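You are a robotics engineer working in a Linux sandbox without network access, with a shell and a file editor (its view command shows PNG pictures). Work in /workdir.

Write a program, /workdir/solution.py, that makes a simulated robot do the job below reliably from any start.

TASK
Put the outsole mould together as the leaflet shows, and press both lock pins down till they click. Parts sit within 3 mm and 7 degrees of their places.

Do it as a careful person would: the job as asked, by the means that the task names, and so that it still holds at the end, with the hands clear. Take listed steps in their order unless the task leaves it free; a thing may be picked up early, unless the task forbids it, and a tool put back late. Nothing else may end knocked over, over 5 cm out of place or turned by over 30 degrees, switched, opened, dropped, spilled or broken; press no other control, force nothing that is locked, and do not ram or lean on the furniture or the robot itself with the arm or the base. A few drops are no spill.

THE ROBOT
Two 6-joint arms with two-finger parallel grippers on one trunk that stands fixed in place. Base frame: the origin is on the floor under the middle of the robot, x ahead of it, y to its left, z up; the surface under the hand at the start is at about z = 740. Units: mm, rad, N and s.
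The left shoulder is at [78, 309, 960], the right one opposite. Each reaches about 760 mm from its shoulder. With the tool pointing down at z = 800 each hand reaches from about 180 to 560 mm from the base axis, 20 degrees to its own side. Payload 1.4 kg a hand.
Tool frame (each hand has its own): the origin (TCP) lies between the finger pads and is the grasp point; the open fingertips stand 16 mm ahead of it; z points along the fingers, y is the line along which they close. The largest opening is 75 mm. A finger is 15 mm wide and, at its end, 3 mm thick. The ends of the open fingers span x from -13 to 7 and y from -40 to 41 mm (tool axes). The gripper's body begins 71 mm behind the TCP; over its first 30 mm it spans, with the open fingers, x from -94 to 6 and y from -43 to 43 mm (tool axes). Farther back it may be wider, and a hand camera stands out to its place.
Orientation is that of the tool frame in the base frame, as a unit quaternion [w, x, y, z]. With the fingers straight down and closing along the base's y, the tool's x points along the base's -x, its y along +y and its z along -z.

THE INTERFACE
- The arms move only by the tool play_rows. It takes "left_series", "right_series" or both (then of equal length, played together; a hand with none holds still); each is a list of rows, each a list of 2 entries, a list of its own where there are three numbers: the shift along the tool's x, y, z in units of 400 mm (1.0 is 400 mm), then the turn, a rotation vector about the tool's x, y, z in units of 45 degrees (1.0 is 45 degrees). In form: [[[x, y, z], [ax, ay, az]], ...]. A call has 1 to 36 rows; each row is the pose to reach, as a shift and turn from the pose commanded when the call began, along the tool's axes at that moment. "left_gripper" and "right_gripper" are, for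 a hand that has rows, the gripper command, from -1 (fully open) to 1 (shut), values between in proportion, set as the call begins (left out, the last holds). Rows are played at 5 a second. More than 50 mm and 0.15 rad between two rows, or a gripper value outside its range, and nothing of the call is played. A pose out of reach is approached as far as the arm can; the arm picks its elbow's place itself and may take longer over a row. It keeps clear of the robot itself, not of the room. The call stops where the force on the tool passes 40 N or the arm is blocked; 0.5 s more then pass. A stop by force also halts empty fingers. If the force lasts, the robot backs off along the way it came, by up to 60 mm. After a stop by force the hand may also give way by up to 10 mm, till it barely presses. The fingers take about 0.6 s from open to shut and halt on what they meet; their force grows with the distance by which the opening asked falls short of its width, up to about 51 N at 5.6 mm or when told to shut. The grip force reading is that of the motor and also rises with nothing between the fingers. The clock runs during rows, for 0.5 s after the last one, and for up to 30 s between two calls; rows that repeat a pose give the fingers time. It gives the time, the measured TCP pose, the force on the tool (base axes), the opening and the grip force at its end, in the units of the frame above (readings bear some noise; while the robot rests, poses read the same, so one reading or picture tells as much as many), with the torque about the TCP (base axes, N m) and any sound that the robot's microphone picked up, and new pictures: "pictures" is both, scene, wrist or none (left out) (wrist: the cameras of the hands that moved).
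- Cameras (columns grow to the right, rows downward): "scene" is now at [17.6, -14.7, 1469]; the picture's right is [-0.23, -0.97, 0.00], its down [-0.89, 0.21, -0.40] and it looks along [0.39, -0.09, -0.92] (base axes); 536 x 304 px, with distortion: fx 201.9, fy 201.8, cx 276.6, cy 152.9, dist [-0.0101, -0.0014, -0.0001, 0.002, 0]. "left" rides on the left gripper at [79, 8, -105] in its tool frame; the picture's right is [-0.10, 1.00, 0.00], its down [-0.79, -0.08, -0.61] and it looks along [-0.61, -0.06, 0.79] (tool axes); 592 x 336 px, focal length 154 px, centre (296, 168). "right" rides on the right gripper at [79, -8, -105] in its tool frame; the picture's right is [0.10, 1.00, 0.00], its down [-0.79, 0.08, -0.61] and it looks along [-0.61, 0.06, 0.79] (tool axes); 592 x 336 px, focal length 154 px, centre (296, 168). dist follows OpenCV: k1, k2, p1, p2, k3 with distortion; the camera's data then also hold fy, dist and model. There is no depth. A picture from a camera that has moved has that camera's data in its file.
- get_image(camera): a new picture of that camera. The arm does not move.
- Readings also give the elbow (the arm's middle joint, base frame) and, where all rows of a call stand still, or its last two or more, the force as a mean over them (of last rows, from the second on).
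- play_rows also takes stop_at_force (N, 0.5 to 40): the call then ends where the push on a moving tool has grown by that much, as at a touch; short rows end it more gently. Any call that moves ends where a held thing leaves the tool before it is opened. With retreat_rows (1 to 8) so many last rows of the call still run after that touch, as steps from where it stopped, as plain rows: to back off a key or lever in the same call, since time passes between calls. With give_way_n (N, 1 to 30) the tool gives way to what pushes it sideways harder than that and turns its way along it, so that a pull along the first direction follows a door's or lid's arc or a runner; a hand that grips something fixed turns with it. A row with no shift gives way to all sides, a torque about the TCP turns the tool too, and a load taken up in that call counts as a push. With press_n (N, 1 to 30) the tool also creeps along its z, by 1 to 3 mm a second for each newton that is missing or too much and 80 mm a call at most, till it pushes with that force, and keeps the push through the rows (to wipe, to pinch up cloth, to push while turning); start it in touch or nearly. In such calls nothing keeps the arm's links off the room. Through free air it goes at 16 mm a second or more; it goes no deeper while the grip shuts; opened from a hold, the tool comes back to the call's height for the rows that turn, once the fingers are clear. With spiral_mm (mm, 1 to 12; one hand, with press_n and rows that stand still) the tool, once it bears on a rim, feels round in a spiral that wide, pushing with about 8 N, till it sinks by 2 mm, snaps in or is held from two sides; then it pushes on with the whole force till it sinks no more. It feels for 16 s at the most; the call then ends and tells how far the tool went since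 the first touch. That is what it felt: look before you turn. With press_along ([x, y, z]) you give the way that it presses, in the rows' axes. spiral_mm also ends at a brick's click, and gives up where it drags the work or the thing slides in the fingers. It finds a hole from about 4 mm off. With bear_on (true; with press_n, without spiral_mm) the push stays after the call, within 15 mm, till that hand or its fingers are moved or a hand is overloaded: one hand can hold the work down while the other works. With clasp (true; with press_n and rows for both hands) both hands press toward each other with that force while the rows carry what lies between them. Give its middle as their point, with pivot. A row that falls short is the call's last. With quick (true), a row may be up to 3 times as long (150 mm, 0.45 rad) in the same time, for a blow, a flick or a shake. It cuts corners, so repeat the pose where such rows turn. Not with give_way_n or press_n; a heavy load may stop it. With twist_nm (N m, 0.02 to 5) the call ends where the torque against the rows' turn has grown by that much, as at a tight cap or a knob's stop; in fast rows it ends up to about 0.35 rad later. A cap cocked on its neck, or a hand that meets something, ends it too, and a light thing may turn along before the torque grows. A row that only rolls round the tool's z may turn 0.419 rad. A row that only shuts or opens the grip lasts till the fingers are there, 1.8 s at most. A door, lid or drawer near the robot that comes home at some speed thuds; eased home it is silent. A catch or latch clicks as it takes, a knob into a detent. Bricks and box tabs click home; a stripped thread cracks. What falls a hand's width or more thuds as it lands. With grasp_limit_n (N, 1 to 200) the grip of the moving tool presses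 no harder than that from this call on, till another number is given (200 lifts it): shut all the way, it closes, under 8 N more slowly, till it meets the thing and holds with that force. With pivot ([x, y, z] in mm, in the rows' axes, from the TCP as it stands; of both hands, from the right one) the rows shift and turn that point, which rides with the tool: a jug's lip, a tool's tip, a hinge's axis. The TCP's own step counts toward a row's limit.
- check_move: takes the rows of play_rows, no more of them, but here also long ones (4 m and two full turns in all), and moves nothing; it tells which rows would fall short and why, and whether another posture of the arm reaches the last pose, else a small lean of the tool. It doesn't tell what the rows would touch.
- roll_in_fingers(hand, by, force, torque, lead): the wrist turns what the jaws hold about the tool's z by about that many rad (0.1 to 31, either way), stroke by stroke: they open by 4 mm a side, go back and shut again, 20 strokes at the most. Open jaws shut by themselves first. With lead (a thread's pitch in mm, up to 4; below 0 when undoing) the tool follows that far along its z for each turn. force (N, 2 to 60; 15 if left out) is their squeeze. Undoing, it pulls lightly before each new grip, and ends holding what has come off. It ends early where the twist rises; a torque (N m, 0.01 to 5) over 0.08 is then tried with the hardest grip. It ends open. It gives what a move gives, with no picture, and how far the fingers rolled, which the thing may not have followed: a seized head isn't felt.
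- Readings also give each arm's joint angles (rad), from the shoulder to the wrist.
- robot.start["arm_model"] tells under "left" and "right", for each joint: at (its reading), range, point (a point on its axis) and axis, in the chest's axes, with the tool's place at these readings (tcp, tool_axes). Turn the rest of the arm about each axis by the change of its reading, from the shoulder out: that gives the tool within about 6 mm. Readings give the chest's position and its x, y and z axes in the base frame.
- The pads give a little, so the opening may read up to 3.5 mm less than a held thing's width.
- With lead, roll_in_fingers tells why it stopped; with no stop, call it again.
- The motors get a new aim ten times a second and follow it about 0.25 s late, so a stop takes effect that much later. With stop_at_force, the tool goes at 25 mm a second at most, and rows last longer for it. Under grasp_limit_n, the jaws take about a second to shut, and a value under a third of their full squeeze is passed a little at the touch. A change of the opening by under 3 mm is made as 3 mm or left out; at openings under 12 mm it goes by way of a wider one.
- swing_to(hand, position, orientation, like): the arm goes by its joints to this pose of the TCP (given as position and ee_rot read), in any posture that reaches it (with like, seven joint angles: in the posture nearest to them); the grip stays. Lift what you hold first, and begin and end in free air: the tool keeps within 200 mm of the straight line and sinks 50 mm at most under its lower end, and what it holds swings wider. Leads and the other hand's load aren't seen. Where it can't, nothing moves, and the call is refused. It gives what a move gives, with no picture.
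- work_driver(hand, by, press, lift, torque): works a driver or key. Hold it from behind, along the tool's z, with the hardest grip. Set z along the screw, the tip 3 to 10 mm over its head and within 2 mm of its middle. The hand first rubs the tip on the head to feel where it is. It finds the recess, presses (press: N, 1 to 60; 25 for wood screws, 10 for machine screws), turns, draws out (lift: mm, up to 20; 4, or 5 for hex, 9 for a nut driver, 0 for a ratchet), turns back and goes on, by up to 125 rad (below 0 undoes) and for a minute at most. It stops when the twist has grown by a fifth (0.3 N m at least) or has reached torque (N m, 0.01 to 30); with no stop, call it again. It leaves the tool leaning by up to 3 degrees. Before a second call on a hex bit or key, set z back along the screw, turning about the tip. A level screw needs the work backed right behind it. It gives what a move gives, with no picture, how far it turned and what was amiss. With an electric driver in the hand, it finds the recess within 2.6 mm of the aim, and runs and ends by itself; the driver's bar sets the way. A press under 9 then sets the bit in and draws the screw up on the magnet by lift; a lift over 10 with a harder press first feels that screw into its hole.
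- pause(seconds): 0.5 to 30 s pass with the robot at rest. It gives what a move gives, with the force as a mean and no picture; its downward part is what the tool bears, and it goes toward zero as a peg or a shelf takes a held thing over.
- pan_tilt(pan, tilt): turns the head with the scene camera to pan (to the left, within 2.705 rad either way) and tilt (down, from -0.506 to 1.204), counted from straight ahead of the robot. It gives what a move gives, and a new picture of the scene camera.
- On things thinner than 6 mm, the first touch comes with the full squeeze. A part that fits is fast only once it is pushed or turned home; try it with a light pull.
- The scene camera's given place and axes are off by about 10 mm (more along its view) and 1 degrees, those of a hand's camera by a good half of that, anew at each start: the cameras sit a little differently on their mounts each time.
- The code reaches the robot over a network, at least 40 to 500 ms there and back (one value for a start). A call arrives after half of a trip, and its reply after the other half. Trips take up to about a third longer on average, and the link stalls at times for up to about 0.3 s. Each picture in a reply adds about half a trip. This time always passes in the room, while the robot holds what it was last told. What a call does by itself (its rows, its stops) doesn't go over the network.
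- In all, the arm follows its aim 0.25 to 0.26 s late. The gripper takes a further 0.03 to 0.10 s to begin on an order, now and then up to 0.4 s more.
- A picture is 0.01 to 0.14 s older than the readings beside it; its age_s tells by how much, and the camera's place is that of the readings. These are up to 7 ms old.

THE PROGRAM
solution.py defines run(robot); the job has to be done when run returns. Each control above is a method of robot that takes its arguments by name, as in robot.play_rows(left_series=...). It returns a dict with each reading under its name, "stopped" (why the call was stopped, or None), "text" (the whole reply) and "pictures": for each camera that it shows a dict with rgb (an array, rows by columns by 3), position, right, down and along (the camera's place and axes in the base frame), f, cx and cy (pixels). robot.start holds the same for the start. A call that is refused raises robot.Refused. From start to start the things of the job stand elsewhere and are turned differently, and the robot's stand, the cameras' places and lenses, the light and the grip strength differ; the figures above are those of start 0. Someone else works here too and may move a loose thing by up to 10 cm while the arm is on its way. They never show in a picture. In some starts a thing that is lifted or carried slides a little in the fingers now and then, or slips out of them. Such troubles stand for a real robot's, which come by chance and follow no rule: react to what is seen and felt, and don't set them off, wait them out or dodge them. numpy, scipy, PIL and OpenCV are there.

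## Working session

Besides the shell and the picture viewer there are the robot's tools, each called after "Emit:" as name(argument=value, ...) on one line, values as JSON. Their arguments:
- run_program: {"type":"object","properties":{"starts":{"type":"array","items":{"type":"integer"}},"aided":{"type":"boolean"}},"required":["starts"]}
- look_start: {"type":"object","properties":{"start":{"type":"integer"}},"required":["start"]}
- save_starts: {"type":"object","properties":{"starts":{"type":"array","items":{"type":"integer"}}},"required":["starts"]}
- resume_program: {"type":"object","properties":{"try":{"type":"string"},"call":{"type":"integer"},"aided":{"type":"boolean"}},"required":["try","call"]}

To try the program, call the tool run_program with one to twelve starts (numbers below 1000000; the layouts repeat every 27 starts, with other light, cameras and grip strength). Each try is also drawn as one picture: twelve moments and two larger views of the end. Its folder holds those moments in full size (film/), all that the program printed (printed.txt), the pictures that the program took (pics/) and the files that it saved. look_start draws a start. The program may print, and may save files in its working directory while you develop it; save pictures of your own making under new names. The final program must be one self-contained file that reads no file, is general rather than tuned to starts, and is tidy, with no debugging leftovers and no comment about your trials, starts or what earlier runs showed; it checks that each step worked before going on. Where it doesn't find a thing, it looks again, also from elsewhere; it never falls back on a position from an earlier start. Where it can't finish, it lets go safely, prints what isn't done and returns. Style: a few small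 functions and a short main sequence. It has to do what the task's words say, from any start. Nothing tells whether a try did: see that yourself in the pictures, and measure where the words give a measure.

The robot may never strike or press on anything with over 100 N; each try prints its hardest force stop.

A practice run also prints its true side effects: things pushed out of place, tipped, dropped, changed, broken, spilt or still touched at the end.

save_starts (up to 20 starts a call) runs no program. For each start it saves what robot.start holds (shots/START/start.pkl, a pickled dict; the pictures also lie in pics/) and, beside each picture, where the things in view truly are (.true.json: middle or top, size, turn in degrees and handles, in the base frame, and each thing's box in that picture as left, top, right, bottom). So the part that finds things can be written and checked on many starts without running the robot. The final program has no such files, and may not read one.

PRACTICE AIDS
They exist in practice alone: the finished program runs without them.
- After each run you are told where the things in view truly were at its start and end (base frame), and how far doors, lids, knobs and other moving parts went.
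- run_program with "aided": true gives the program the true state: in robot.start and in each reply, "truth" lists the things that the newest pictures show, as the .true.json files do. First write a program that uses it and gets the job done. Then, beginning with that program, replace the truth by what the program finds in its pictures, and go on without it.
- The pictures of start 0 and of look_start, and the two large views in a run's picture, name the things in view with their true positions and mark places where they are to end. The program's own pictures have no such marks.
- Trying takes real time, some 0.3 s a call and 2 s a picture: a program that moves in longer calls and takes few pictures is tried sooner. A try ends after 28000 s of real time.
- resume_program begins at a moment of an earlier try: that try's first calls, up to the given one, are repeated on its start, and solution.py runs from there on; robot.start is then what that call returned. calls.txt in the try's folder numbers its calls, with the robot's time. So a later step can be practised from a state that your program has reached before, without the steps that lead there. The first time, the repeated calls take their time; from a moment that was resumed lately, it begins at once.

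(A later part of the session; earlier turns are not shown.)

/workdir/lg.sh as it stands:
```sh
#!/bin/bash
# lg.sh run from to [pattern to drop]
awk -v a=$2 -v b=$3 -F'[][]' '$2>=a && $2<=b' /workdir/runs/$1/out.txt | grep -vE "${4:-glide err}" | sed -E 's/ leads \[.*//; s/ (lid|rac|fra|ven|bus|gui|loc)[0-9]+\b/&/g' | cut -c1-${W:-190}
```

```bash
cd /workdir; W=200 ./lg.sh 062_start11 385 426 "glide err"; python3 tl.py 062_start11 392 425 'plate' | cut -c1-220 | awk 'NR%3==0'
```

```text
[385] look r [138. -219. 40.] inn [0.2 -0.7 -0.6] bas74 lid65 fra74 toe60 q3 1.0 | 
[388] look r [138. -219. 23.] inn [0. -0.4 -0.2] bas75 lid76 fra58 toe56 q3 1.0 | 
[391]  grip 0 moved [0.4 -0.6 -0.7] w 55.8 T [138.7 -219.2 22.3]
[392] look r [138. -219. 23.] inn [-0.3 0.3 0.4] bas61 lid78 fra50 toe59 q3 1.0 | toe [141.7 -219.3 0.4] up [-0.5 -0.3] yaw -59.6 err [0.6 -3.7 0.4]
[394] look r [138. -218. 54.] inn [0.4 -0.2 -0.3] bas80 lid60 fra69 toe51 q3 1.0 | toe [141.3 -218.5 31.9] up [-0.3 -0.1] yaw -59.8 err [0.2 -2.9 0.9]
[394] == feel toe [-0. -1.] 4 0 goal [58.7 -0. 23. ]
[396] look r [59. 5. 81.] inn [0. 0.3 -0. ] bas70 lid32 rac74 fra65 bal91 toe80 q3 -0.5 | toe [60.7 9.6 59.8] up [0.5 -4.4] yaw 0.1 err [1.4 -0.8 0.7]
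[399] look r [60. 4. 63.] inn [-0.1 0.1 -0.4] bas64 lid53 rac68 fra58 arc84 hee82 bal94 toe70 q3 -0.5 | toe [61.6 8.1 41.8] up [0.1 -4. ] yaw 0.2 err [1.2 -1.2 1.8]
[402] look r [61. 3. 55.] inn [-0.5 -0.5 -0. ] bas67 lid50 rac86 fra55 sta15 arc76 hee73 toe61 q3 -0.5 | toe [62.5 7.5 33.5] up [0.4 -3.6] yaw 0.1 err [1.2 -0.7 1.4]
[403]  urge lag [-0.2 0.9 -2.3] [-0.3 0.7 -0.3] F [-2. 9.7 1.8] toe [58.3 -2.2 25.4] up [0.7 -3.3] yaw -0.3 err [-1. -3.5 -0.7] 
[404]  urge lag [-0.3 -1.7 1.2] [-0.5 -0.2 -0.3] F [-0.1 0.3 6.5] toe [58.5 -1.9 24.2] up [-0.2 0.5] yaw -0.3 err [-0.9 -2.7 -1.8] 
[405]  urge lag [0.9 -1. 2.5] [-0.8 0.3 -0.5] F [-2.3 2.9 6.7] toe [59.5 -1.3 23.5] up [0.4 0.8] yaw -0.5 err [0.2 -2. -2.5] 
[407] look r [58. -3. 47.] inn [0.3 0.5 0.1] bas64 lid58 rac94 fra52 sta4 arc78 hee65 bal83 toe42 q3 -0.6 | toe [59.5 -0.6 25.5] up [0.3 0.9] yaw -0.6 err [0.2 -1.4 -0.5]
[407] == sunk False [0.7 -0.6 3.7] true err [0.2 -1.3 0.7] yaw 5 tilt 5
[408] == feel toe [0. 1.] 4 0 goal [58.7 -0. 23. ]
[409] == watch [(array([12., -114., 105.]), 46, 255, 75, 60)]
[412] look l [11. -115. 105.] inn [-0.2 -0.5 -0.3] bas84 lid81 fra58 sta0 arc77 hee73 bal84 toe68 q3 0.8 | toe [61.8 -7.9 45.2] up [-1.6 3.8] yaw 0.7 err [1.3 -1.3 1.2]
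[413] look r [60. -10. 66.] inn [-0.2 -0.4 0.2] bas69 lid62 rac76 fra53 arc67 hee71 bal88 toe71 q3 -0.6 | toe [61.7 -8.4 45.5] up [-2. 3.8] yaw 0.9 err [1.1 -0.7 1.5]
[413] == slid [-0.1 -0. -0.3] [-0.5 2.1 -0.5] toe [61.7 -8.4 45.5] up [-2. 3.8] yaw 0.9 err [1.1 -0.7 1.5]
[417] look r [62. -10. 52.] inn [-0.1 -0. -0.5] bas70 lid58 rac95 fra50 sta0 arc58 hee51 toe77 q3 -0.5 | toe [63.1 -8.4 32. ] up [-1.4 3.5] yaw -0.0 err [0.6 -0.8 2. ]
[418]  urge lag [0.8 -5.9 -0.1] [-1.9 -0.2 0.1] F [4.3 -10.3 3.6] toe [59.6 -3.6 27.6] up [-0.3 5.5] yaw 0.1 err [1.2 -0.7 0.6] 
[419]  urge lag [1.4 0. 1. ] [-0.5 0.6 -0.3] F [3.6 -6.3 5.2] toe [60. -0.2 24. ] up [0.6 0.5] yaw -0.3 err [1.7 -1.9 -1. ] 
[420]  urge lag [0.5 -0.5 3.2] [-0.7 0.5 -0.1] F [2.3 -4.3 5.1] toe [59.1 -0.7 24.1] up [0.5 0.7] yaw -0.1 err [0.8 -2.5 -0.8] 
[421]  urge lag [1.5 -0.4 3.1] [-0.5 0.3 -0.2] F [2.8 -7.4 5.6] toe [60.2 -0.6 24.2] up [0.3 0.5] yaw -0.2 err [1.8 -1.4 -0.8] 
[423] look l [11. -116. 102.] inn [0.1 -0. 0.4] bas87 lid81 fra58 sta0 arc75 hee75 bal82 q3 0.8 | toe [59.6 -0.2 25.9] up [0.5 0.4] yaw 0.1 err [1.3 -1. 0.9]
[424] look r [57. -3. 47.] inn [-1.7 -0.4 0.7] bas60 lid50 rac82 fra41 sta0 arc81 hee74 bal67 toe99 q3 -0.5 | toe [58.4 -0.5 26.7] up [-1.4 0.3] yaw 0.3 err [-0.1 -1.3 1.7]
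[424] == sunk False [-0.4 -0.5 3.7] true err [-0.1 -1.3 1.7] yaw 5 tilt 2
[425] == feel toe [-0. -1.] 4 0 goal [58.7 -0. 23. ]
[425] == watch [(array([11., -116., 102.]), 48, 256, 75, 59)]
394 play_ r 1 F(-1,-0,-3)   hee(-53,0,35)y0t0 arc(-12,1,30)y0t0 bal(24,-1,30)y0t0 toe(140,-216,38)y-55t0
397 play_ r 4 F(1,-3,1)   hee(-53,0,35)y0t0 arc(-12,1,30)y0t0 bal(24,-1,30)y0t0 toe(60,8,47)y5t4
400 play_ r 3 F(1,-0,1)   hee(-53,0,35)y0t0 arc(-12,1,30)y0t0 bal(24,-1,30)y0t0 toe(60,8,42)y5t4
403 play_ r 19 F(-2,10,2)   hee(-53,0,35)y0t0 arc(-12,1,30)y0t0 bal(23,0,30)y0t0 toe(59,0,33)y5t5
406 swing r 0 F(2,-5,1)   hee(-53,0,35)y1t0 arc(-12,2,30)y1t0 bal(23,0,30)y1t0 toe(59,0,33)y5t5
409 play_ l 32 F(1,0,2)   hee(-53,0,35)y1t0 arc(-12,2,30)y1t0 bal(23,0,30)y1t0 toe(59,-1,38)y5t5
412 play_ l 1 F(-0,0,2)   hee(-53,0,35)y1t0 arc(-12,2,30)y1t0 bal(23,0,30)y1t0 toe(60,-7,51)y6t5
415 play_ r 2 F(-3,6,-1)   hee(-53,0,35)y1t0 arc(-12,2,30)y1t0 bal(23,0,30)y1t0 toe(61,-8,39)y5t4
418 play_ r 19 F(4,-10,4)   hee(-53,0,35)y1t0 arc(-12,1,30)y1t0 bal(23,0,30)y1t0 toe(58,-3,34)y5t6
421 play_ r 20 F(3,-7,6)   hee(-53,0,35)y1t0 arc(-12,1,30)y1t0 bal(23,0,30)y1t0 toe(58,0,32)y5t2
424 play_ r 1 F(0,1,-1)   hee(-53,0,35)y1t0 arc(-12,1,30)y1t0 bal(23,0,30)y1t0 toe(58,0,32)y5t2
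```

```bash
cd /workdir; cat cr.py | head -20; python3 - <<'E'
import cv2,numpy as np
a=cv2.imread('runs/062_start13/o0358.jpg'); b=cv2.imread('runs/062_start13/o0359.jpg'); c=cv2.imread('runs/062_start11/o0385.jpg'); d=cv2.imread('runs/062_start11/o0394.jpg')
def cr(im,x,y,w=400,h=300): return cv2.resize(im[y-h//2:y+h//2,x-w//2:x+w//2],None,fx=2,fy=2,interpolation=cv2.INTER_CUBIC)
cv2.imwrite('v/a.png',np.vstack([np.hstack([cr(a,592,400),cr(b,592,400)]),np.hstack([cr(c,592,420),cr(d,592,400)])]))
E
```

```text
# cr.py run name half scale n... : crops round a thing after the look
from sn import *
run,name,half,scale=sys.argv[1],sys.argv[2],int(sys.argv[3]),int(sys.argv[4]); ims=[]; S=files(run)[1]
for n in map(int,sys.argv[5:]):
    n=min(S,key=lambda k:abs(k-n)); c,a,v=load(run,n); c.look(a,v); t=min(c.named(name),key=lambda t:norm(moved(t.where(),t.middle)-a.tool()[:3,3]))
    v.rgb=(v.rgb/255)**.75*255/1.3
    im=crop(c,v,moved(t.where(),t.middle),[x for x in c.things if x.prisms[0].tone],half=half,scale=scale); cv2.putText(im,f'{n} {v.shares[t]:.2f}',(3,14),0,.5,(0,255,255)); ims.append(im)
k=max(1,min(len(ims),1600//ims[0].shape[1])); ims+=[ims[0]*0]*(-len(ims)%k)
cv2.imwrite('v/a.png',np.vstack([np.hstack(ims[i:i+k]) for i in range(0,len(ims),k)]))
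```

View /workdir/v/a.png

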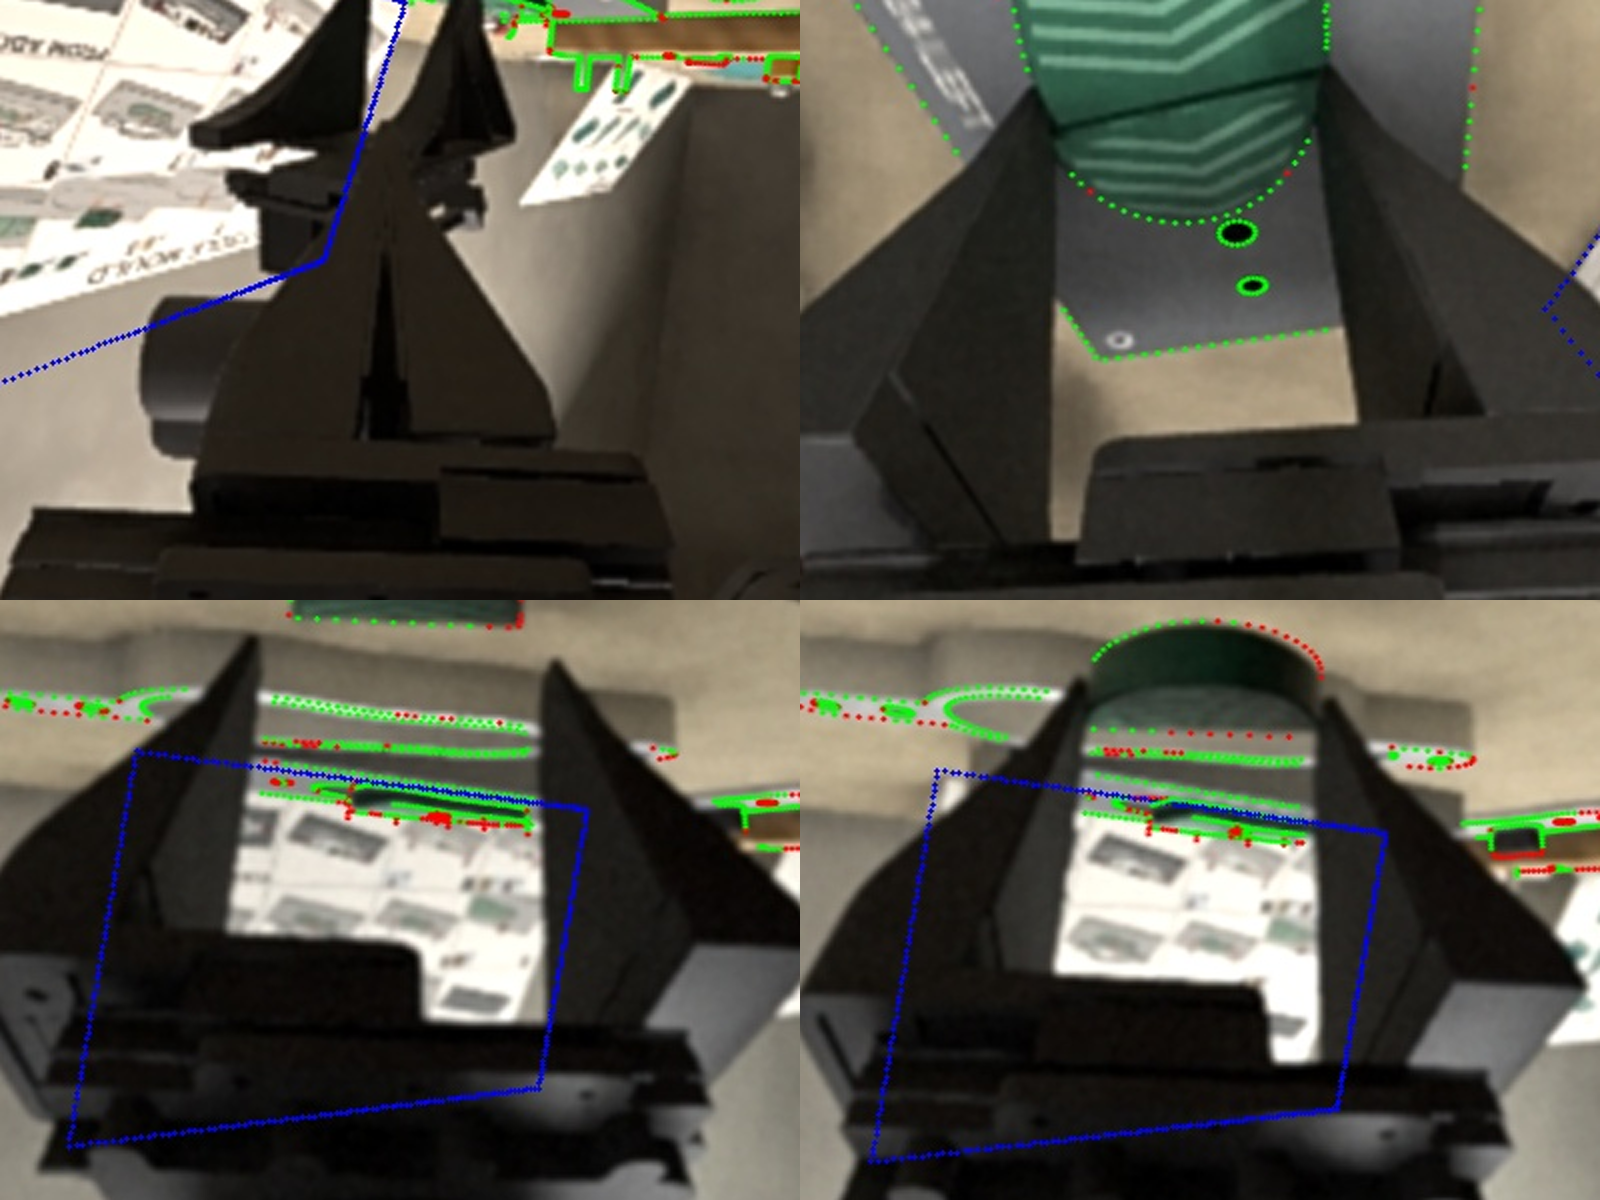

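```bash
cd /workdir; for r in runs/04[4-9]_* runs/05[0-6]_*; do r=${r#runs/}; [ -s runs/$r/out.txt ] && python3 an.py $r | tr '|' '\n' | grep -E ":(0|1|2|3|4|5|6|7|8|9) " | grep -E "x@|<" | sed "s/^/$r/" | cut -c1-200; done; grep -E "== (plan|feel|sunk|slid)" runs/062_start13/out.txt | awk -F'[][]' '$2>440 && $2<785' | cut -c1-170
```

```text
044_start1 217:5 filler rc5w24p30/30 x@245 ok 
044_start3 202:4 toe rc14w57p40/40 <215 the toe is not between the fingers> <222 no hand can take the toe> <227 no hand can take the toe> <232 no hand can take the toe> <237 no hand can take the toe> 
044_start6 280:2 heel rc10w43p40/40 ok UNSEATED@317 lc10w43p36/35 <327 the heel is not between the fingers> lc10w43p37/35 <346 the heel is not between the fingers> lc10w43p36/35 ok 
050_start0 528:4 toe rc17w57p15/15>T rc10w57p-15/-15 x@579 x@592 slid@596 x@604 ok 
050_start0 762:9 lid lc12w13p50/50 x@798 x@815 <829 something is in the way of the left hand> lc12w13p50/50 ok UNSEATED@884 rc5w36p29/25 <887 the lid is not where it was> <982 the lid is not to be fou
050_start459:0 stamp lc10w11p-5/-5>T <67 the stamp is not where it was> rc4w11p25/25 ok 
050_start4 304:5 filler rc5w24p30/30 x@331 ok 
050_start4 350:6 guide pin lc10w10p35/35 <353 the guide pin is not where it was> lc10w10p35/35 ok rc5w10p35/35 ok 
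050_start4 489:9 lid rc9w36p45/45 x@520 x@532 x@544 ok 
050_start7 117:2 heel rc16w43p45/45>T lc5w43p10/10 x@169 x@181 x@193 x@205 x@217 x@229 <230 the heel does not go in> lc5w43p10/10 ok 
050_start7 274:3 ball rc7w59p10/10 x@306 ok 
050_start7 421:7 guide pin lc2w10p15/15 <424 the guide pin is not where it was> lc2w10p15/15 <429 the guide pin is not where it was> lc2w10p15/15 <434 the guide pin is not where it was> lc2w10p15/15 o
054_start00:9 lid lc7w12p5/5>T rc4w36p30/30 <48 the right arm fell short: out of reach> <53 the left arm fell short: out of reach> File "solution.py", line 1080, in route arm.follow([*arm.line(start, 
[447] == sunk False [-1.1 -1.6 4. ] true err [1.3 -0.4 -1. ] yaw 1 tilt 2
[463] == plan toe [139.7 -110. 0. ] yaw 31.8 up [0. 0.] true err [0.8 0.3 0. ] yaw 33 tilt 0 | l c7.5 w57 p10/10 y27/-5 o69 tilt-0.00 -> toe [59. 0. 23.] 1.0s
[475] == feel toe [0. 1.] 4 0 goal [58.7 0. 23. ]
[490] == sunk False [-1.7 -0.9 3. ] true err [-0.2 0.2 -1. ] yaw 0 tilt 3
[491] == feel toe [0. 1.] 4 0 goal [58.7 0. 23. ]
[496] == slid [-0.7 0.1 -0.5] [0. -2.3 -0.1] toe [63.2 -8.4 45.9] up [-2.2 3.6] yaw 0.0 err [0.6 0.2 -0.1]
[507] == sunk False [-0.9 -1. 3.3] true err [0.4 0.2 -0.7] yaw 0 tilt 3
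[508] == feel toe [0. 1.] 4 0 goal [58.7 0. 23. ]
[521] == sunk False [-1. -1.1 3.1] true err [0.4 0.1 -0.9] yaw 1 tilt 2
[522] == feel toe [0. 1.] 4 0.0 goal [58.7 0. 23. ]
[537] == sunk False [-1.1 -1.2 2.9] true err [1.3 0. -1.1] yaw 1 tilt 2
[538] == feel toe [0. 1.] 4 -0.0 goal [58.7 0. 23. ]
[552] == sunk False [0.3 -0.9 3.4] true err [0.6 0.3 -1.6] yaw 1 tilt 2
[553] == feel toe [0. 1.] 4 -0.0 goal [58.7 0. 23. ]
[566] == slid [-0.3 0.1 -1.4] [-0.4 -2. 0.1] toe [57.8 -1.2 28. ] up [-1.5 0.1] yaw -0.2 err [1.3 -0. -0. ]
[566] == sunk False [-0.9 -1.2 5. ] true err [1.3 -0. -0. ] yaw 1 tilt 3
[567] == feel toe [0. 1.] 4 0.0 goal [58.7 0. 23. ]
[584] == sunk False [-1. -1.2 3.6] true err [1.2 0.1 -1.4] yaw 1 tilt 3
[605] == plan toe [138.1 -109.7 0. ] yaw 33.9 up [0. -0.] true err [0.2 0.5 0. ] yaw 33 tilt 0 | l c7.5 w57 p10/10 y29/-5 o69 tilt0.00 -> toe [59. 0. 23.] 1.8s
[619] == feel toe [0. 1.] 4 0 goal [58.7 0. 23. ]
[632] == sunk False [0. -1.3 2.6] true err [1.5 -1.1 -2.4] yaw 3 tilt 2
[633] == feel toe [0. 1.] 4 0 goal [58.7 0. 23. ]
[653] == sunk False [-0.4 -1.2 3.6] true err [0.9 -0. -1.4] yaw 2 tilt 2
[654] == feel toe [0. 1.] 4 0 goal [58.7 0. 23. ]
[670] == sunk False [-0.7 -1.7 3.8] true err [0.6 -0.5 -1.2] yaw 2 tilt 2
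[671] == feel toe [0. 1.] 4 0.0 goal [58.7 0. 23. ]
[687] == sunk False [-0.7 -1.9 3.8] true err [0.5 -0.6 -1.2] yaw 2 tilt 2
[688] == feel toe [0. 1.] 4 -0.0 goal [58.7 0. 23. ]
[702] == sunk False [-0.9 -4.3 3.9] true err [1.5 -1.1 -2.1] yaw 1 tilt 2
[703] == feel toe [0. 1.] 4 -0.0 goal [58.7 0. 23. ]
[716] == sunk False [-1. -2.9 4.1] true err [1.4 -0.6 -1.9] yaw 1 tilt 2
[717] == feel toe [0. 1.] 4 0.0 goal [58.7 0. 23. ]
[732] == sunk False [-0.9 -3.9 4.3] true err [1.5 -0.7 -1.7] yaw 1 tilt 2
[748] == plan toe [135.7 -108.8 0. ] yaw 35.2 up [0. 0.] true err [-0.2 0.5 0. ] yaw 35 tilt 0 | l c7.5 w57 p10/10 y30/-5 o69 tilt0.00 -> toe [59. 0. 23.] 1.4s
[761] == slid [2.5 1.7 2.4] [2.6 6.8 -9.4] toe [131.8 -108.3 27.3] up [3.1 6.8] yaw 42.1 err [2.4 0.9 -3.7]
[761] == feel toe [0. 1.] 4 0 goal [58.7 0. 23. ]
[763] == slid [-0.6 0.2 0. ] [-1.3 -2.4 -0.6] toe [65.7 -8. 60.4] up [-2.9 2.8] yaw 0.8 err [3. -0.5 -2.6]
[776] == sunk True [1. -1.3 2.3] true err [2.3 -0.2 -2.7] yaw 1 tilt 3
```

```bash
cd /workdir; ls; wc -l src/*.py; cat src/10_geometry.py src/20_shapes.py
```

```text
__pycache__
an.py
cal1.py
cal2.py
cal3.py
ch.py
core.py
cr.py
d1.txt
d2.txt
dev
dims.py
dry.py
e.py
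ed.py
fing.py
fitbase.py
gp.py
hop.py
jl.py
kin.py
kin2.py
kk.py
launch.py
lg.sh
mk.sh
mont.py
ortho.py
p1.py
p2.py
p3.py
p4.py
p5.py
p6.py
par.sh
pics
pl.py
rect.py
replay.py
res.py
res2.py
res3.py
rp.py
runs
shots
sn.py
solution.py
src
src_bak1
src_bak2
src_bak3
src_bak4
start0
t1.py
t10.py
t11.py
t12.py
t13.py
t14.py
t15.py
t16.py
t17.py
t18.py
t19.py
t2.py
t20.py
t21.py
t22.py
t23.py
t24.py
t25.py
t26.py
t27.py
t3.py
t4.py
t5.py
t6.py
t7.py
t8.py
t9.py
t_drag.py
t_gap.py
t_refit.py
tf.py
tl.py
tr.py
trk.py
v
  153 src/10_geometry.py
  176 src/20_shapes.py
  201 src/30_vision.py
  284 src/40_filter.py
  204 src/50_arm.py
  279 src/60_cell.py
  194 src/70_plan.py
  440 src/80_skills.py
   29 src/90_main.py
 1960 total
"""Assembles the outsole mould as its leaflet shows and presses both lock pins home.

All places are in the mould's frame: the origin lies on the table under the middle of the base,
x runs from heel to toe, y away from the robot and z up. Units are mm and rad.

The hand cameras are the only measure of place. Known shapes are fitted to the edges in every
picture, and one Kalman filter keeps both the parts' poses and the errors of each arm.
"""
import collections
import contextlib
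import functools
import itertools
import math

import cv2
import numpy as np
from scipy.interpolate import CubicSpline
from scipy.spatial.transform import Rotation

DEG = math.pi / 180
UP = np.array([0.0, 0.0, 1.0])
norm = np.linalg.norm


class Trouble(Exception):
    """A step did not work."""


# ---------------------------------------------------------------- geometry

def rot_x(a):
    c, s = math.cos(a), math.sin(a)
    return np.array([[1, 0, 0], [0, c, -s], [0, s, c]])


def rot_y(a):
    c, s = math.cos(a), math.sin(a)
    return np.array([[c, 0, s], [0, 1, 0], [-s, 0, c]])


def rot_z(a):
    c, s = math.cos(a), math.sin(a)
    return np.array([[c, -s, 0], [s, c, 0], [0, 0, 1]])


def rotation(vector):
    return cv2.Rodrigues(np.array(vector, float))[0]


def rotation_vector(matrix):
    return Rotation.from_matrix(matrix).as_rotvec()


def pose(place=(0, 0, 0), axes=np.eye(3)):
    matrix = np.eye(4)
    matrix[:3, :3], matrix[:3, 3] = axes, place
    return matrix


def inverse(matrix):
    return pose(-matrix[:3, :3].T @ matrix[:3, 3], matrix[:3, :3].T)


def moved(matrix, points):
    return np.asarray(points) @ matrix[:3, :3].T + matrix[:3, 3]


def nudged(matrix, twist):
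    """The pose shifted by twist[:3] and turned about its own origin by twist[3:]."""
    return pose(matrix[:3, 3] + twist[:3], rotation(twist[3:]) @ matrix[:3, :3])


def twist_between(start, end):
    return np.r_[end[:3, 3] - start[:3, 3], rotation_vector(end[:3, :3] @ start[:3, :3].T)]


def carried_twist(frame, other):
    """The matrix that gives the twist of another frame which rides on the first."""
    matrix = np.eye(6)
    matrix[:3, 3:] = np.cross(np.eye(3), other[:3, 3] - frame[:3, 3]).T
    return matrix


def raised(matrix, height):
    return pose(UP * height) @ matrix


def heading(matrix, axis=0):
    return math.atan2(matrix[1, axis], matrix[0, axis])


def wrapped(angle):
    return (angle + math.pi) % (2 * math.pi) - math.pi


def unit(vectors):
    return vectors / np.maximum(norm(vectors, axis=-1, keepdims=True), 1e-9)


def hand_axes(yaw, pitch):
    """Fingers down, closing level, and leaning by pitch towards the heading yaw."""
    return rot_z(yaw) @ rot_y(-pitch) @ np.diag([-1.0, 1.0, -1.0])


# ---------------------------------------------------------------- arm kinematics

JOINTS = [(rot_z, 2, (20, 0, 0)), (rot_y, 1, (0, 0, 264)), (rot_y, 1, (245, 0, 60)),
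          (rot_y, 1, (74, 0, 0)), (rot_z, 2, (35.3, 0, 0)), (rot_x, 0, (131, 0, -44))]
FLANGE = rot_y(90 * DEG)
JOINT_LOW = np.array([-1.5, -0.3, -1.15, -1.535, -1.535, -2.059])
JOINT_HIGH = np.array([1.5, 2.059, 1.483, 1.535, 1.535, 2.059])


def chain(angles):
    """The tool's pose from the shoulder, and each joint's axis and a point on it."""
    place, axes, pivots, spindles = np.zeros(3), np.eye(3), [], []
    for angle, (turn, axis, link) in zip(angles, JOINTS):
        pivots.append(place)
        spindles.append(axes[:, axis])
        axes = axes @ turn(angle)
        place = place + axes @ link
    return pose(place, axes @ FLANGE), np.array(spindles), np.array(pivots)


def jacobian(angles):
    tool, spindles, pivots = chain(angles)
    return np.vstack([np.cross(spindles, tool[:3, 3] - pivots).T, spindles.T])


def joint_angles(tools):
    """The joint angles for tool poses given from the shoulder; the arm is stretched if they are too far."""
    x, y, up = np.moveaxis(tools[..., :3, 3] - tools[..., :3, :3] @ (44, 0, 166.3), -1, 0)
    swing, axes = np.arctan2(y, x), tools[..., :3, :3] @ FLANGE.T
    cos, sin = np.cos(swing)[..., None], np.sin(swing)[..., None]
    ahead, across = cos * axes[..., 0, :] + sin * axes[..., 1, :], cos * axes[..., 1, :] - sin * axes[..., 0, :]
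    dip = np.arctan2(-axes[..., 2, 0], ahead[..., 0])
    out, up = np.hypot(x, y) - 20 - 74 * np.cos(dip), up + 74 * np.sin(dip)
    forearm = math.hypot(245, 60)
    cosine = (out ** 2 + up ** 2 - 264 ** 2 - forearm ** 2) / (2 * 264 * forearm)
    bend = np.arccos(np.clip(cosine, -1, 1))
    shoulder = np.arctan2(out, up) - np.arctan2(forearm * np.sin(bend), 264 + forearm * cosine)
    elbow = bend - math.atan2(245, 60)
    return np.stack([swing, shoulder, elbow, dip - shoulder - elbow, np.arcsin(np.clip(across[..., 0], -1, 1)),
                     np.arctan2(-across[..., 2], across[..., 1])], -1)


def gravity_torques(angles):
    """Roughly what the arm's own weight asks of each joint, in N m."""
    tool, spindles, pivots = chain(angles)
    centres = np.vstack([(pivots[1:4] + pivots[2:5]) / 2, pivots[4], moved(tool, (-35, 0, -90))])
    weights = np.array([14.4, 9.6, 4.6, 3.9, 7.8])[:, None] * -UP / 1000
    return np.array([0] + [np.cross(centres[j - 1:] - pivots[j], weights[j - 1:]).sum(0) @ spindles[j]
                           for j in range(1, 6)])


# ---------------------------------------------------------------- shapes

def circle(radius, x=0.0, y=0.0):
    angles = np.linspace(0, 2 * math.pi, int(12 + 1.5 * radius), endpoint=False)
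    radius /= math.cos(angles[1] / 2)
    return np.c_[x + radius * np.cos(angles), y + radius * np.sin(angles)]


def rectangle(length, width, x=0.0, y=0.0):
    return np.array([[-1, -1], [1, -1], [1, 1], [-1, 1]]) * (length / 2, width / 2) + (x, y)


def subdivided(outline, step):
    ends = np.roll(outline, -1, 0)
    return np.vstack([np.linspace(a, b, int(norm(b - a) / step) + 1, endpoint=False)
                      for a, b in zip(outline, ends)])


class Prism:
    """An upright slab: a counter-clockwise outline with holes, between two heights.

    tone names its colour, and shows tells whether its whole silhouette or only its top stands out.
    """

    def __init__(self, outline, bottom, top, tone, holes=(), shows='silhouette'):
        self.outline = subdivided(outline, 5)
        self.holes = [subdivided(hole[::-1], 5) for hole in holes]
        self.bottom, self.top, self.tone, self.shows = bottom, top, tone, shows
        self.corner = outline.min(0) - 4
        solid = np.zeros(np.ceil((outline.max(0) + 4 - self.corner) * 4).astype(int)[::-1], np.uint8)
        loops = [np.round((loop - self.corner) * 64).astype(np.int32) for loop in [outline, *holes]]
        cv2.fillPoly(solid, loops, 1, shift=4)
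        self.volume = solid.sum() / 16 * (top - bottom)
        self.field = (cv2.distanceTransform(1 - solid, cv2.DIST_L2, 5)
                      - cv2.distanceTransform(solid, cv2.DIST_L2, 5)) / 4

    def distance(self, points):
        """How far the points lie outside the slab; below zero inside it."""
        cells = (points[..., :2] - self.corner) * 4
        inside = np.clip(cells, 0, np.array(self.field.shape[::-1]) - 1)
        column, row = np.moveaxis(np.round(inside).astype(int), -1, 0)
        beside = self.field[row, column] + norm(cells - inside, axis=-1) / 4
        over = np.maximum(points[..., 2] - self.top, self.bottom - points[..., 2])
        return np.where(np.minimum(beside, over) > 0, np.hypot(beside, over), np.maximum(beside, over))

    def hides(self, points, eye):
        """Which of the points this slab hides from the eye."""
        rays = eye - points
        low = np.r_[self.outline.min(0), self.bottom]
        high = np.r_[self.outline.max(0), self.top]
        crossings = (np.array([low, high])[:, None] - points) / np.where(np.abs(rays) < 1e-6, 1e-6, rays)
        enter, leave = np.maximum(crossings.min(0).max(1), 0), np.minimum(crossings.max(0).min(1), 1)
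        hidden = enter < leave
        steps = np.linspace(enter[hidden], leave[hidden], 14)[1:-1, :, None]
        hidden[hidden] = (self.distance(points[hidden] + steps * rays[hidden]) < -0.7).any(0)
        return hidden

    def edges(self, eye):
        """Points on the edges that the eye may see, with each edge's direction and outer side."""
        found = []
        for loop in [self.outline] + self.holes * int(eye[2] > self.top):
            ends = np.roll(loop, -1, 0)
            middles, along = (loop + ends) / 2, np.c_[unit(ends - loop), np.zeros(len(loop))]
            outward = np.cross(along, UP)
            facing = ((eye[:2] - middles) * outward[:, :2]).sum(1) > 0
            top = np.hstack([middles, np.full((len(loop), 1), self.top), along, outward])
            if loop is not self.outline:
                found.append(np.c_[top, np.ones(len(top))])
                continue
            if self.shows == 'top':
                rim = top[np.full(len(top), eye[2] > self.top)]
            else:
                top[:, 8] = 1
                bottom = np.hstack([middles, np.full((len(loop), 1), self.bottom), along, outward - UP])
                corners = np.flatnonzero(facing != np.roll(facing, 1))
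                sides = [[*loop[k], z, *UP, *(outward[k] + outward[k - 1])] for k in corners
                         for z in np.arange(self.bottom + 1.5, self.top - 1, 3)]
                rim = np.vstack([top[facing != (eye[2] > self.top)], bottom[facing != (eye[2] < self.bottom)],
                                 np.reshape(sides, (-1, 9))])
            found.append(np.c_[rim, np.zeros(len(rim))])
        return np.vstack(found)


def corner_points(prisms):
    return np.vstack([np.c_[prism.outline, np.full(len(prism.outline), z)]
                      for prism in prisms for z in (prism.bottom, prism.top)])


SOLE = np.array([
    (-75.8, 0), (-74.5, -7.5), (-70, -14.7), (-61.7, -20), (-50, -22.2), (-35, -21.8), (-20, -21.2),
    (-5, -22.3), (10, -25.8), (25, -29.7), (38, -30.8), (50, -30), (60, -27), (70, -19), (74.7, -10.8),
    (75.8, -3.3), (74.7, 4), (70, 13), (60, 22), (50, 27), (40, 29.5), (30, 30.3), (18.3, 29.7),
    (5, 27.3), (-10, 24.3), (-25, 23), (-35, 22.4), (-45, 22.6), (-55, 21.8), (-63.3, 18.8), (-70, 14.2),
    (-74.2, 7.5)])


def sole(grown):
    """The pocket's outline, grown by a margin."""
    loop = np.vstack([SOLE, SOLE[0]])
    lengths = np.r_[0, np.cumsum(norm(np.diff(loop, axis=0), axis=1))]
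    curve = CubicSpline(lengths, loop, bc_type='periodic')
    steps = np.linspace(0, lengths[-1], 110, endpoint=False)
    return curve(steps) + grown * unit(curve(steps, 1))[:, ::-1] * (1, -1)


def cut(outline, start, end):
    """The part of an outline between two values of x."""
    for limit, side in ((start, 1), (end, -1)):
        kept = []
        for a, b in zip(outline, np.roll(outline, -1, 0)):
            if side * (a[0] - limit) >= 0:
                kept.append(a)
            if (a[0] - limit) * (b[0] - limit) < 0:
                kept.append(a + (b - a) * (limit - a[0]) / (b[0] - a[0]))
        outline = np.array(kept)
    return outline


def eared_sole():
    """The outline of frame and lid: the sole with an ear for the pins at each end."""
    rim, ear = sole(7.4), 12.6
    angles = np.linspace(-90, 90, 11) * DEG
    tip = np.c_[120 + ear * np.cos(angles), ear * np.sin(angles)]
    near = cut(rim[:, ::-1], -99, -ear)[:, ::-1]
    far = cut(rim[:, ::-1], ear, 99)[:, ::-1]
    near, far = np.roll(near, -near[:, 0].argmin(), 0), np.roll(far, -far[:, 0].argmax(), 0)
    return np.vstack([near, tip, far, -tip])


BASE_TOP, POCKET_FLOOR, LID_TOP, RACK_TOP = 28, 23, 58, 34
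GUIDE_X, LOCK_X, STAMP_X, BUSH_X, VENT_X = 94.8, 119.9, -10.8, -36.5, (-66.8, 58)
PLATE_X = {'heel': (-75, -30.2), 'arch': (-29.3, 7.3), 'ball': (8.2, 41.6), 'toe': (42.5, 75)}
RACK_SEATS = {'vent': (-129, -95), 'bush': (-55,), 'guide pin': (79, 119)}


def plate(name, holes=()):
    outline = cut(sole(-0.9), *PLATE_X[name])
    return Prism(outline - (np.mean(PLATE_X[name]), 0), 0, 14, 'green', holes)


PIN_HOLES = [circle(radius, side * x) for radius, x in ((5, GUIDE_X), (4, LOCK_X)) for side in (-1, 1)]
LID_HOLES = [circle(5.3, BUSH_X)] + [circle(3.6, x) for x in VENT_X]
SHAPES = {
    'base': [Prism(rectangle(300, 120), POCKET_FLOOR, BASE_TOP, 'pale', PIN_HOLES + [sole(0)], 'top'),
             Prism(rectangle(300, 120), 0, POCKET_FLOOR, None, PIN_HOLES + [circle(6.3, STAMP_X)])],
    'stamp': [Prism(circle(5.6), 0, 21, 'yellow')],
    'heel': [plate('heel'), Prism(circle(2.4), 16, 24, None), Prism(circle(5), 14, 16, None)],
    'arch': [plate('arch', [circle(6.8)])],
    'ball': [plate('ball')],
    'toe': [plate('toe')],
    'filler': [Prism(circle(12), 0, 10, 'brown', [circle(3.2)])],
    'frame': [Prism(eared_sole(), 0, 22, 'pale', PIN_HOLES + [sole(0)], 'top')],
    'lid': [Prism(eared_sole(), 0, 8, 'pale', PIN_HOLES + LID_HOLES, 'top'),
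            Prism(rectangle(36, 12.5, 4.2), 8, 30, 'dark')],
    'rack': [Prism(rectangle(300, 36), 0, RACK_TOP, 'brown', [circle(4, -9), circle(4, 37)])],
    'leaflet foot': [Prism(rectangle(425, 16, y=8), 0, 0.1, 'paper', shows='top')],
    'leaflet': [Prism(rectangle(430, 290, y=145), -150, 0, None)],
    'robot': [Prism(rectangle(40, 1100, x=148), 0, 1000, None)],
    'next workplace': [Prism(rectangle(200, 600), 0, 45, None)],
    'guide pin': [Prism(circle(4.9), 0, 55, 'steel')],
    'vent': [Prism(circle(6.5), 7, 19.5, 'copper'), Prism(circle(3.1), 0.5, 7, 'copper')],
    'bush': [Prism(circle(12), 7, 25.5, 'yellow'), Prism(circle(4.8), 0.5, 7, 'yellow')],
    'lock pin': [Prism(circle(10), 45, 60, 'red'), Prism(circle(3.4), 2, 45, 'steel')],
}
SHAPES['stocked rack'] = SHAPES['rack'] + [Prism(circle(12, *RACK_SEATS['bush']), RACK_TOP, RACK_TOP + 18.5, 'yellow')]
ROUND = ('stamp', 'filler', 'guide pin', 'vent', 'bush', 'lock pin')


def rests(name):
    """The ways in which a part may lie on the table, with its most telling prism over the origin."""
    prisms = SHAPES[name]
    radius = prisms[0].outline[0, 0]
    lying = pose((-(prisms[0].bottom + prisms[0].top) / 2, 0, radius), rot_y(90 * DEG))
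    return [pose()] * (name not in ('lock pin',)) + [lying] * (name in ROUND and name != 'filler')
```

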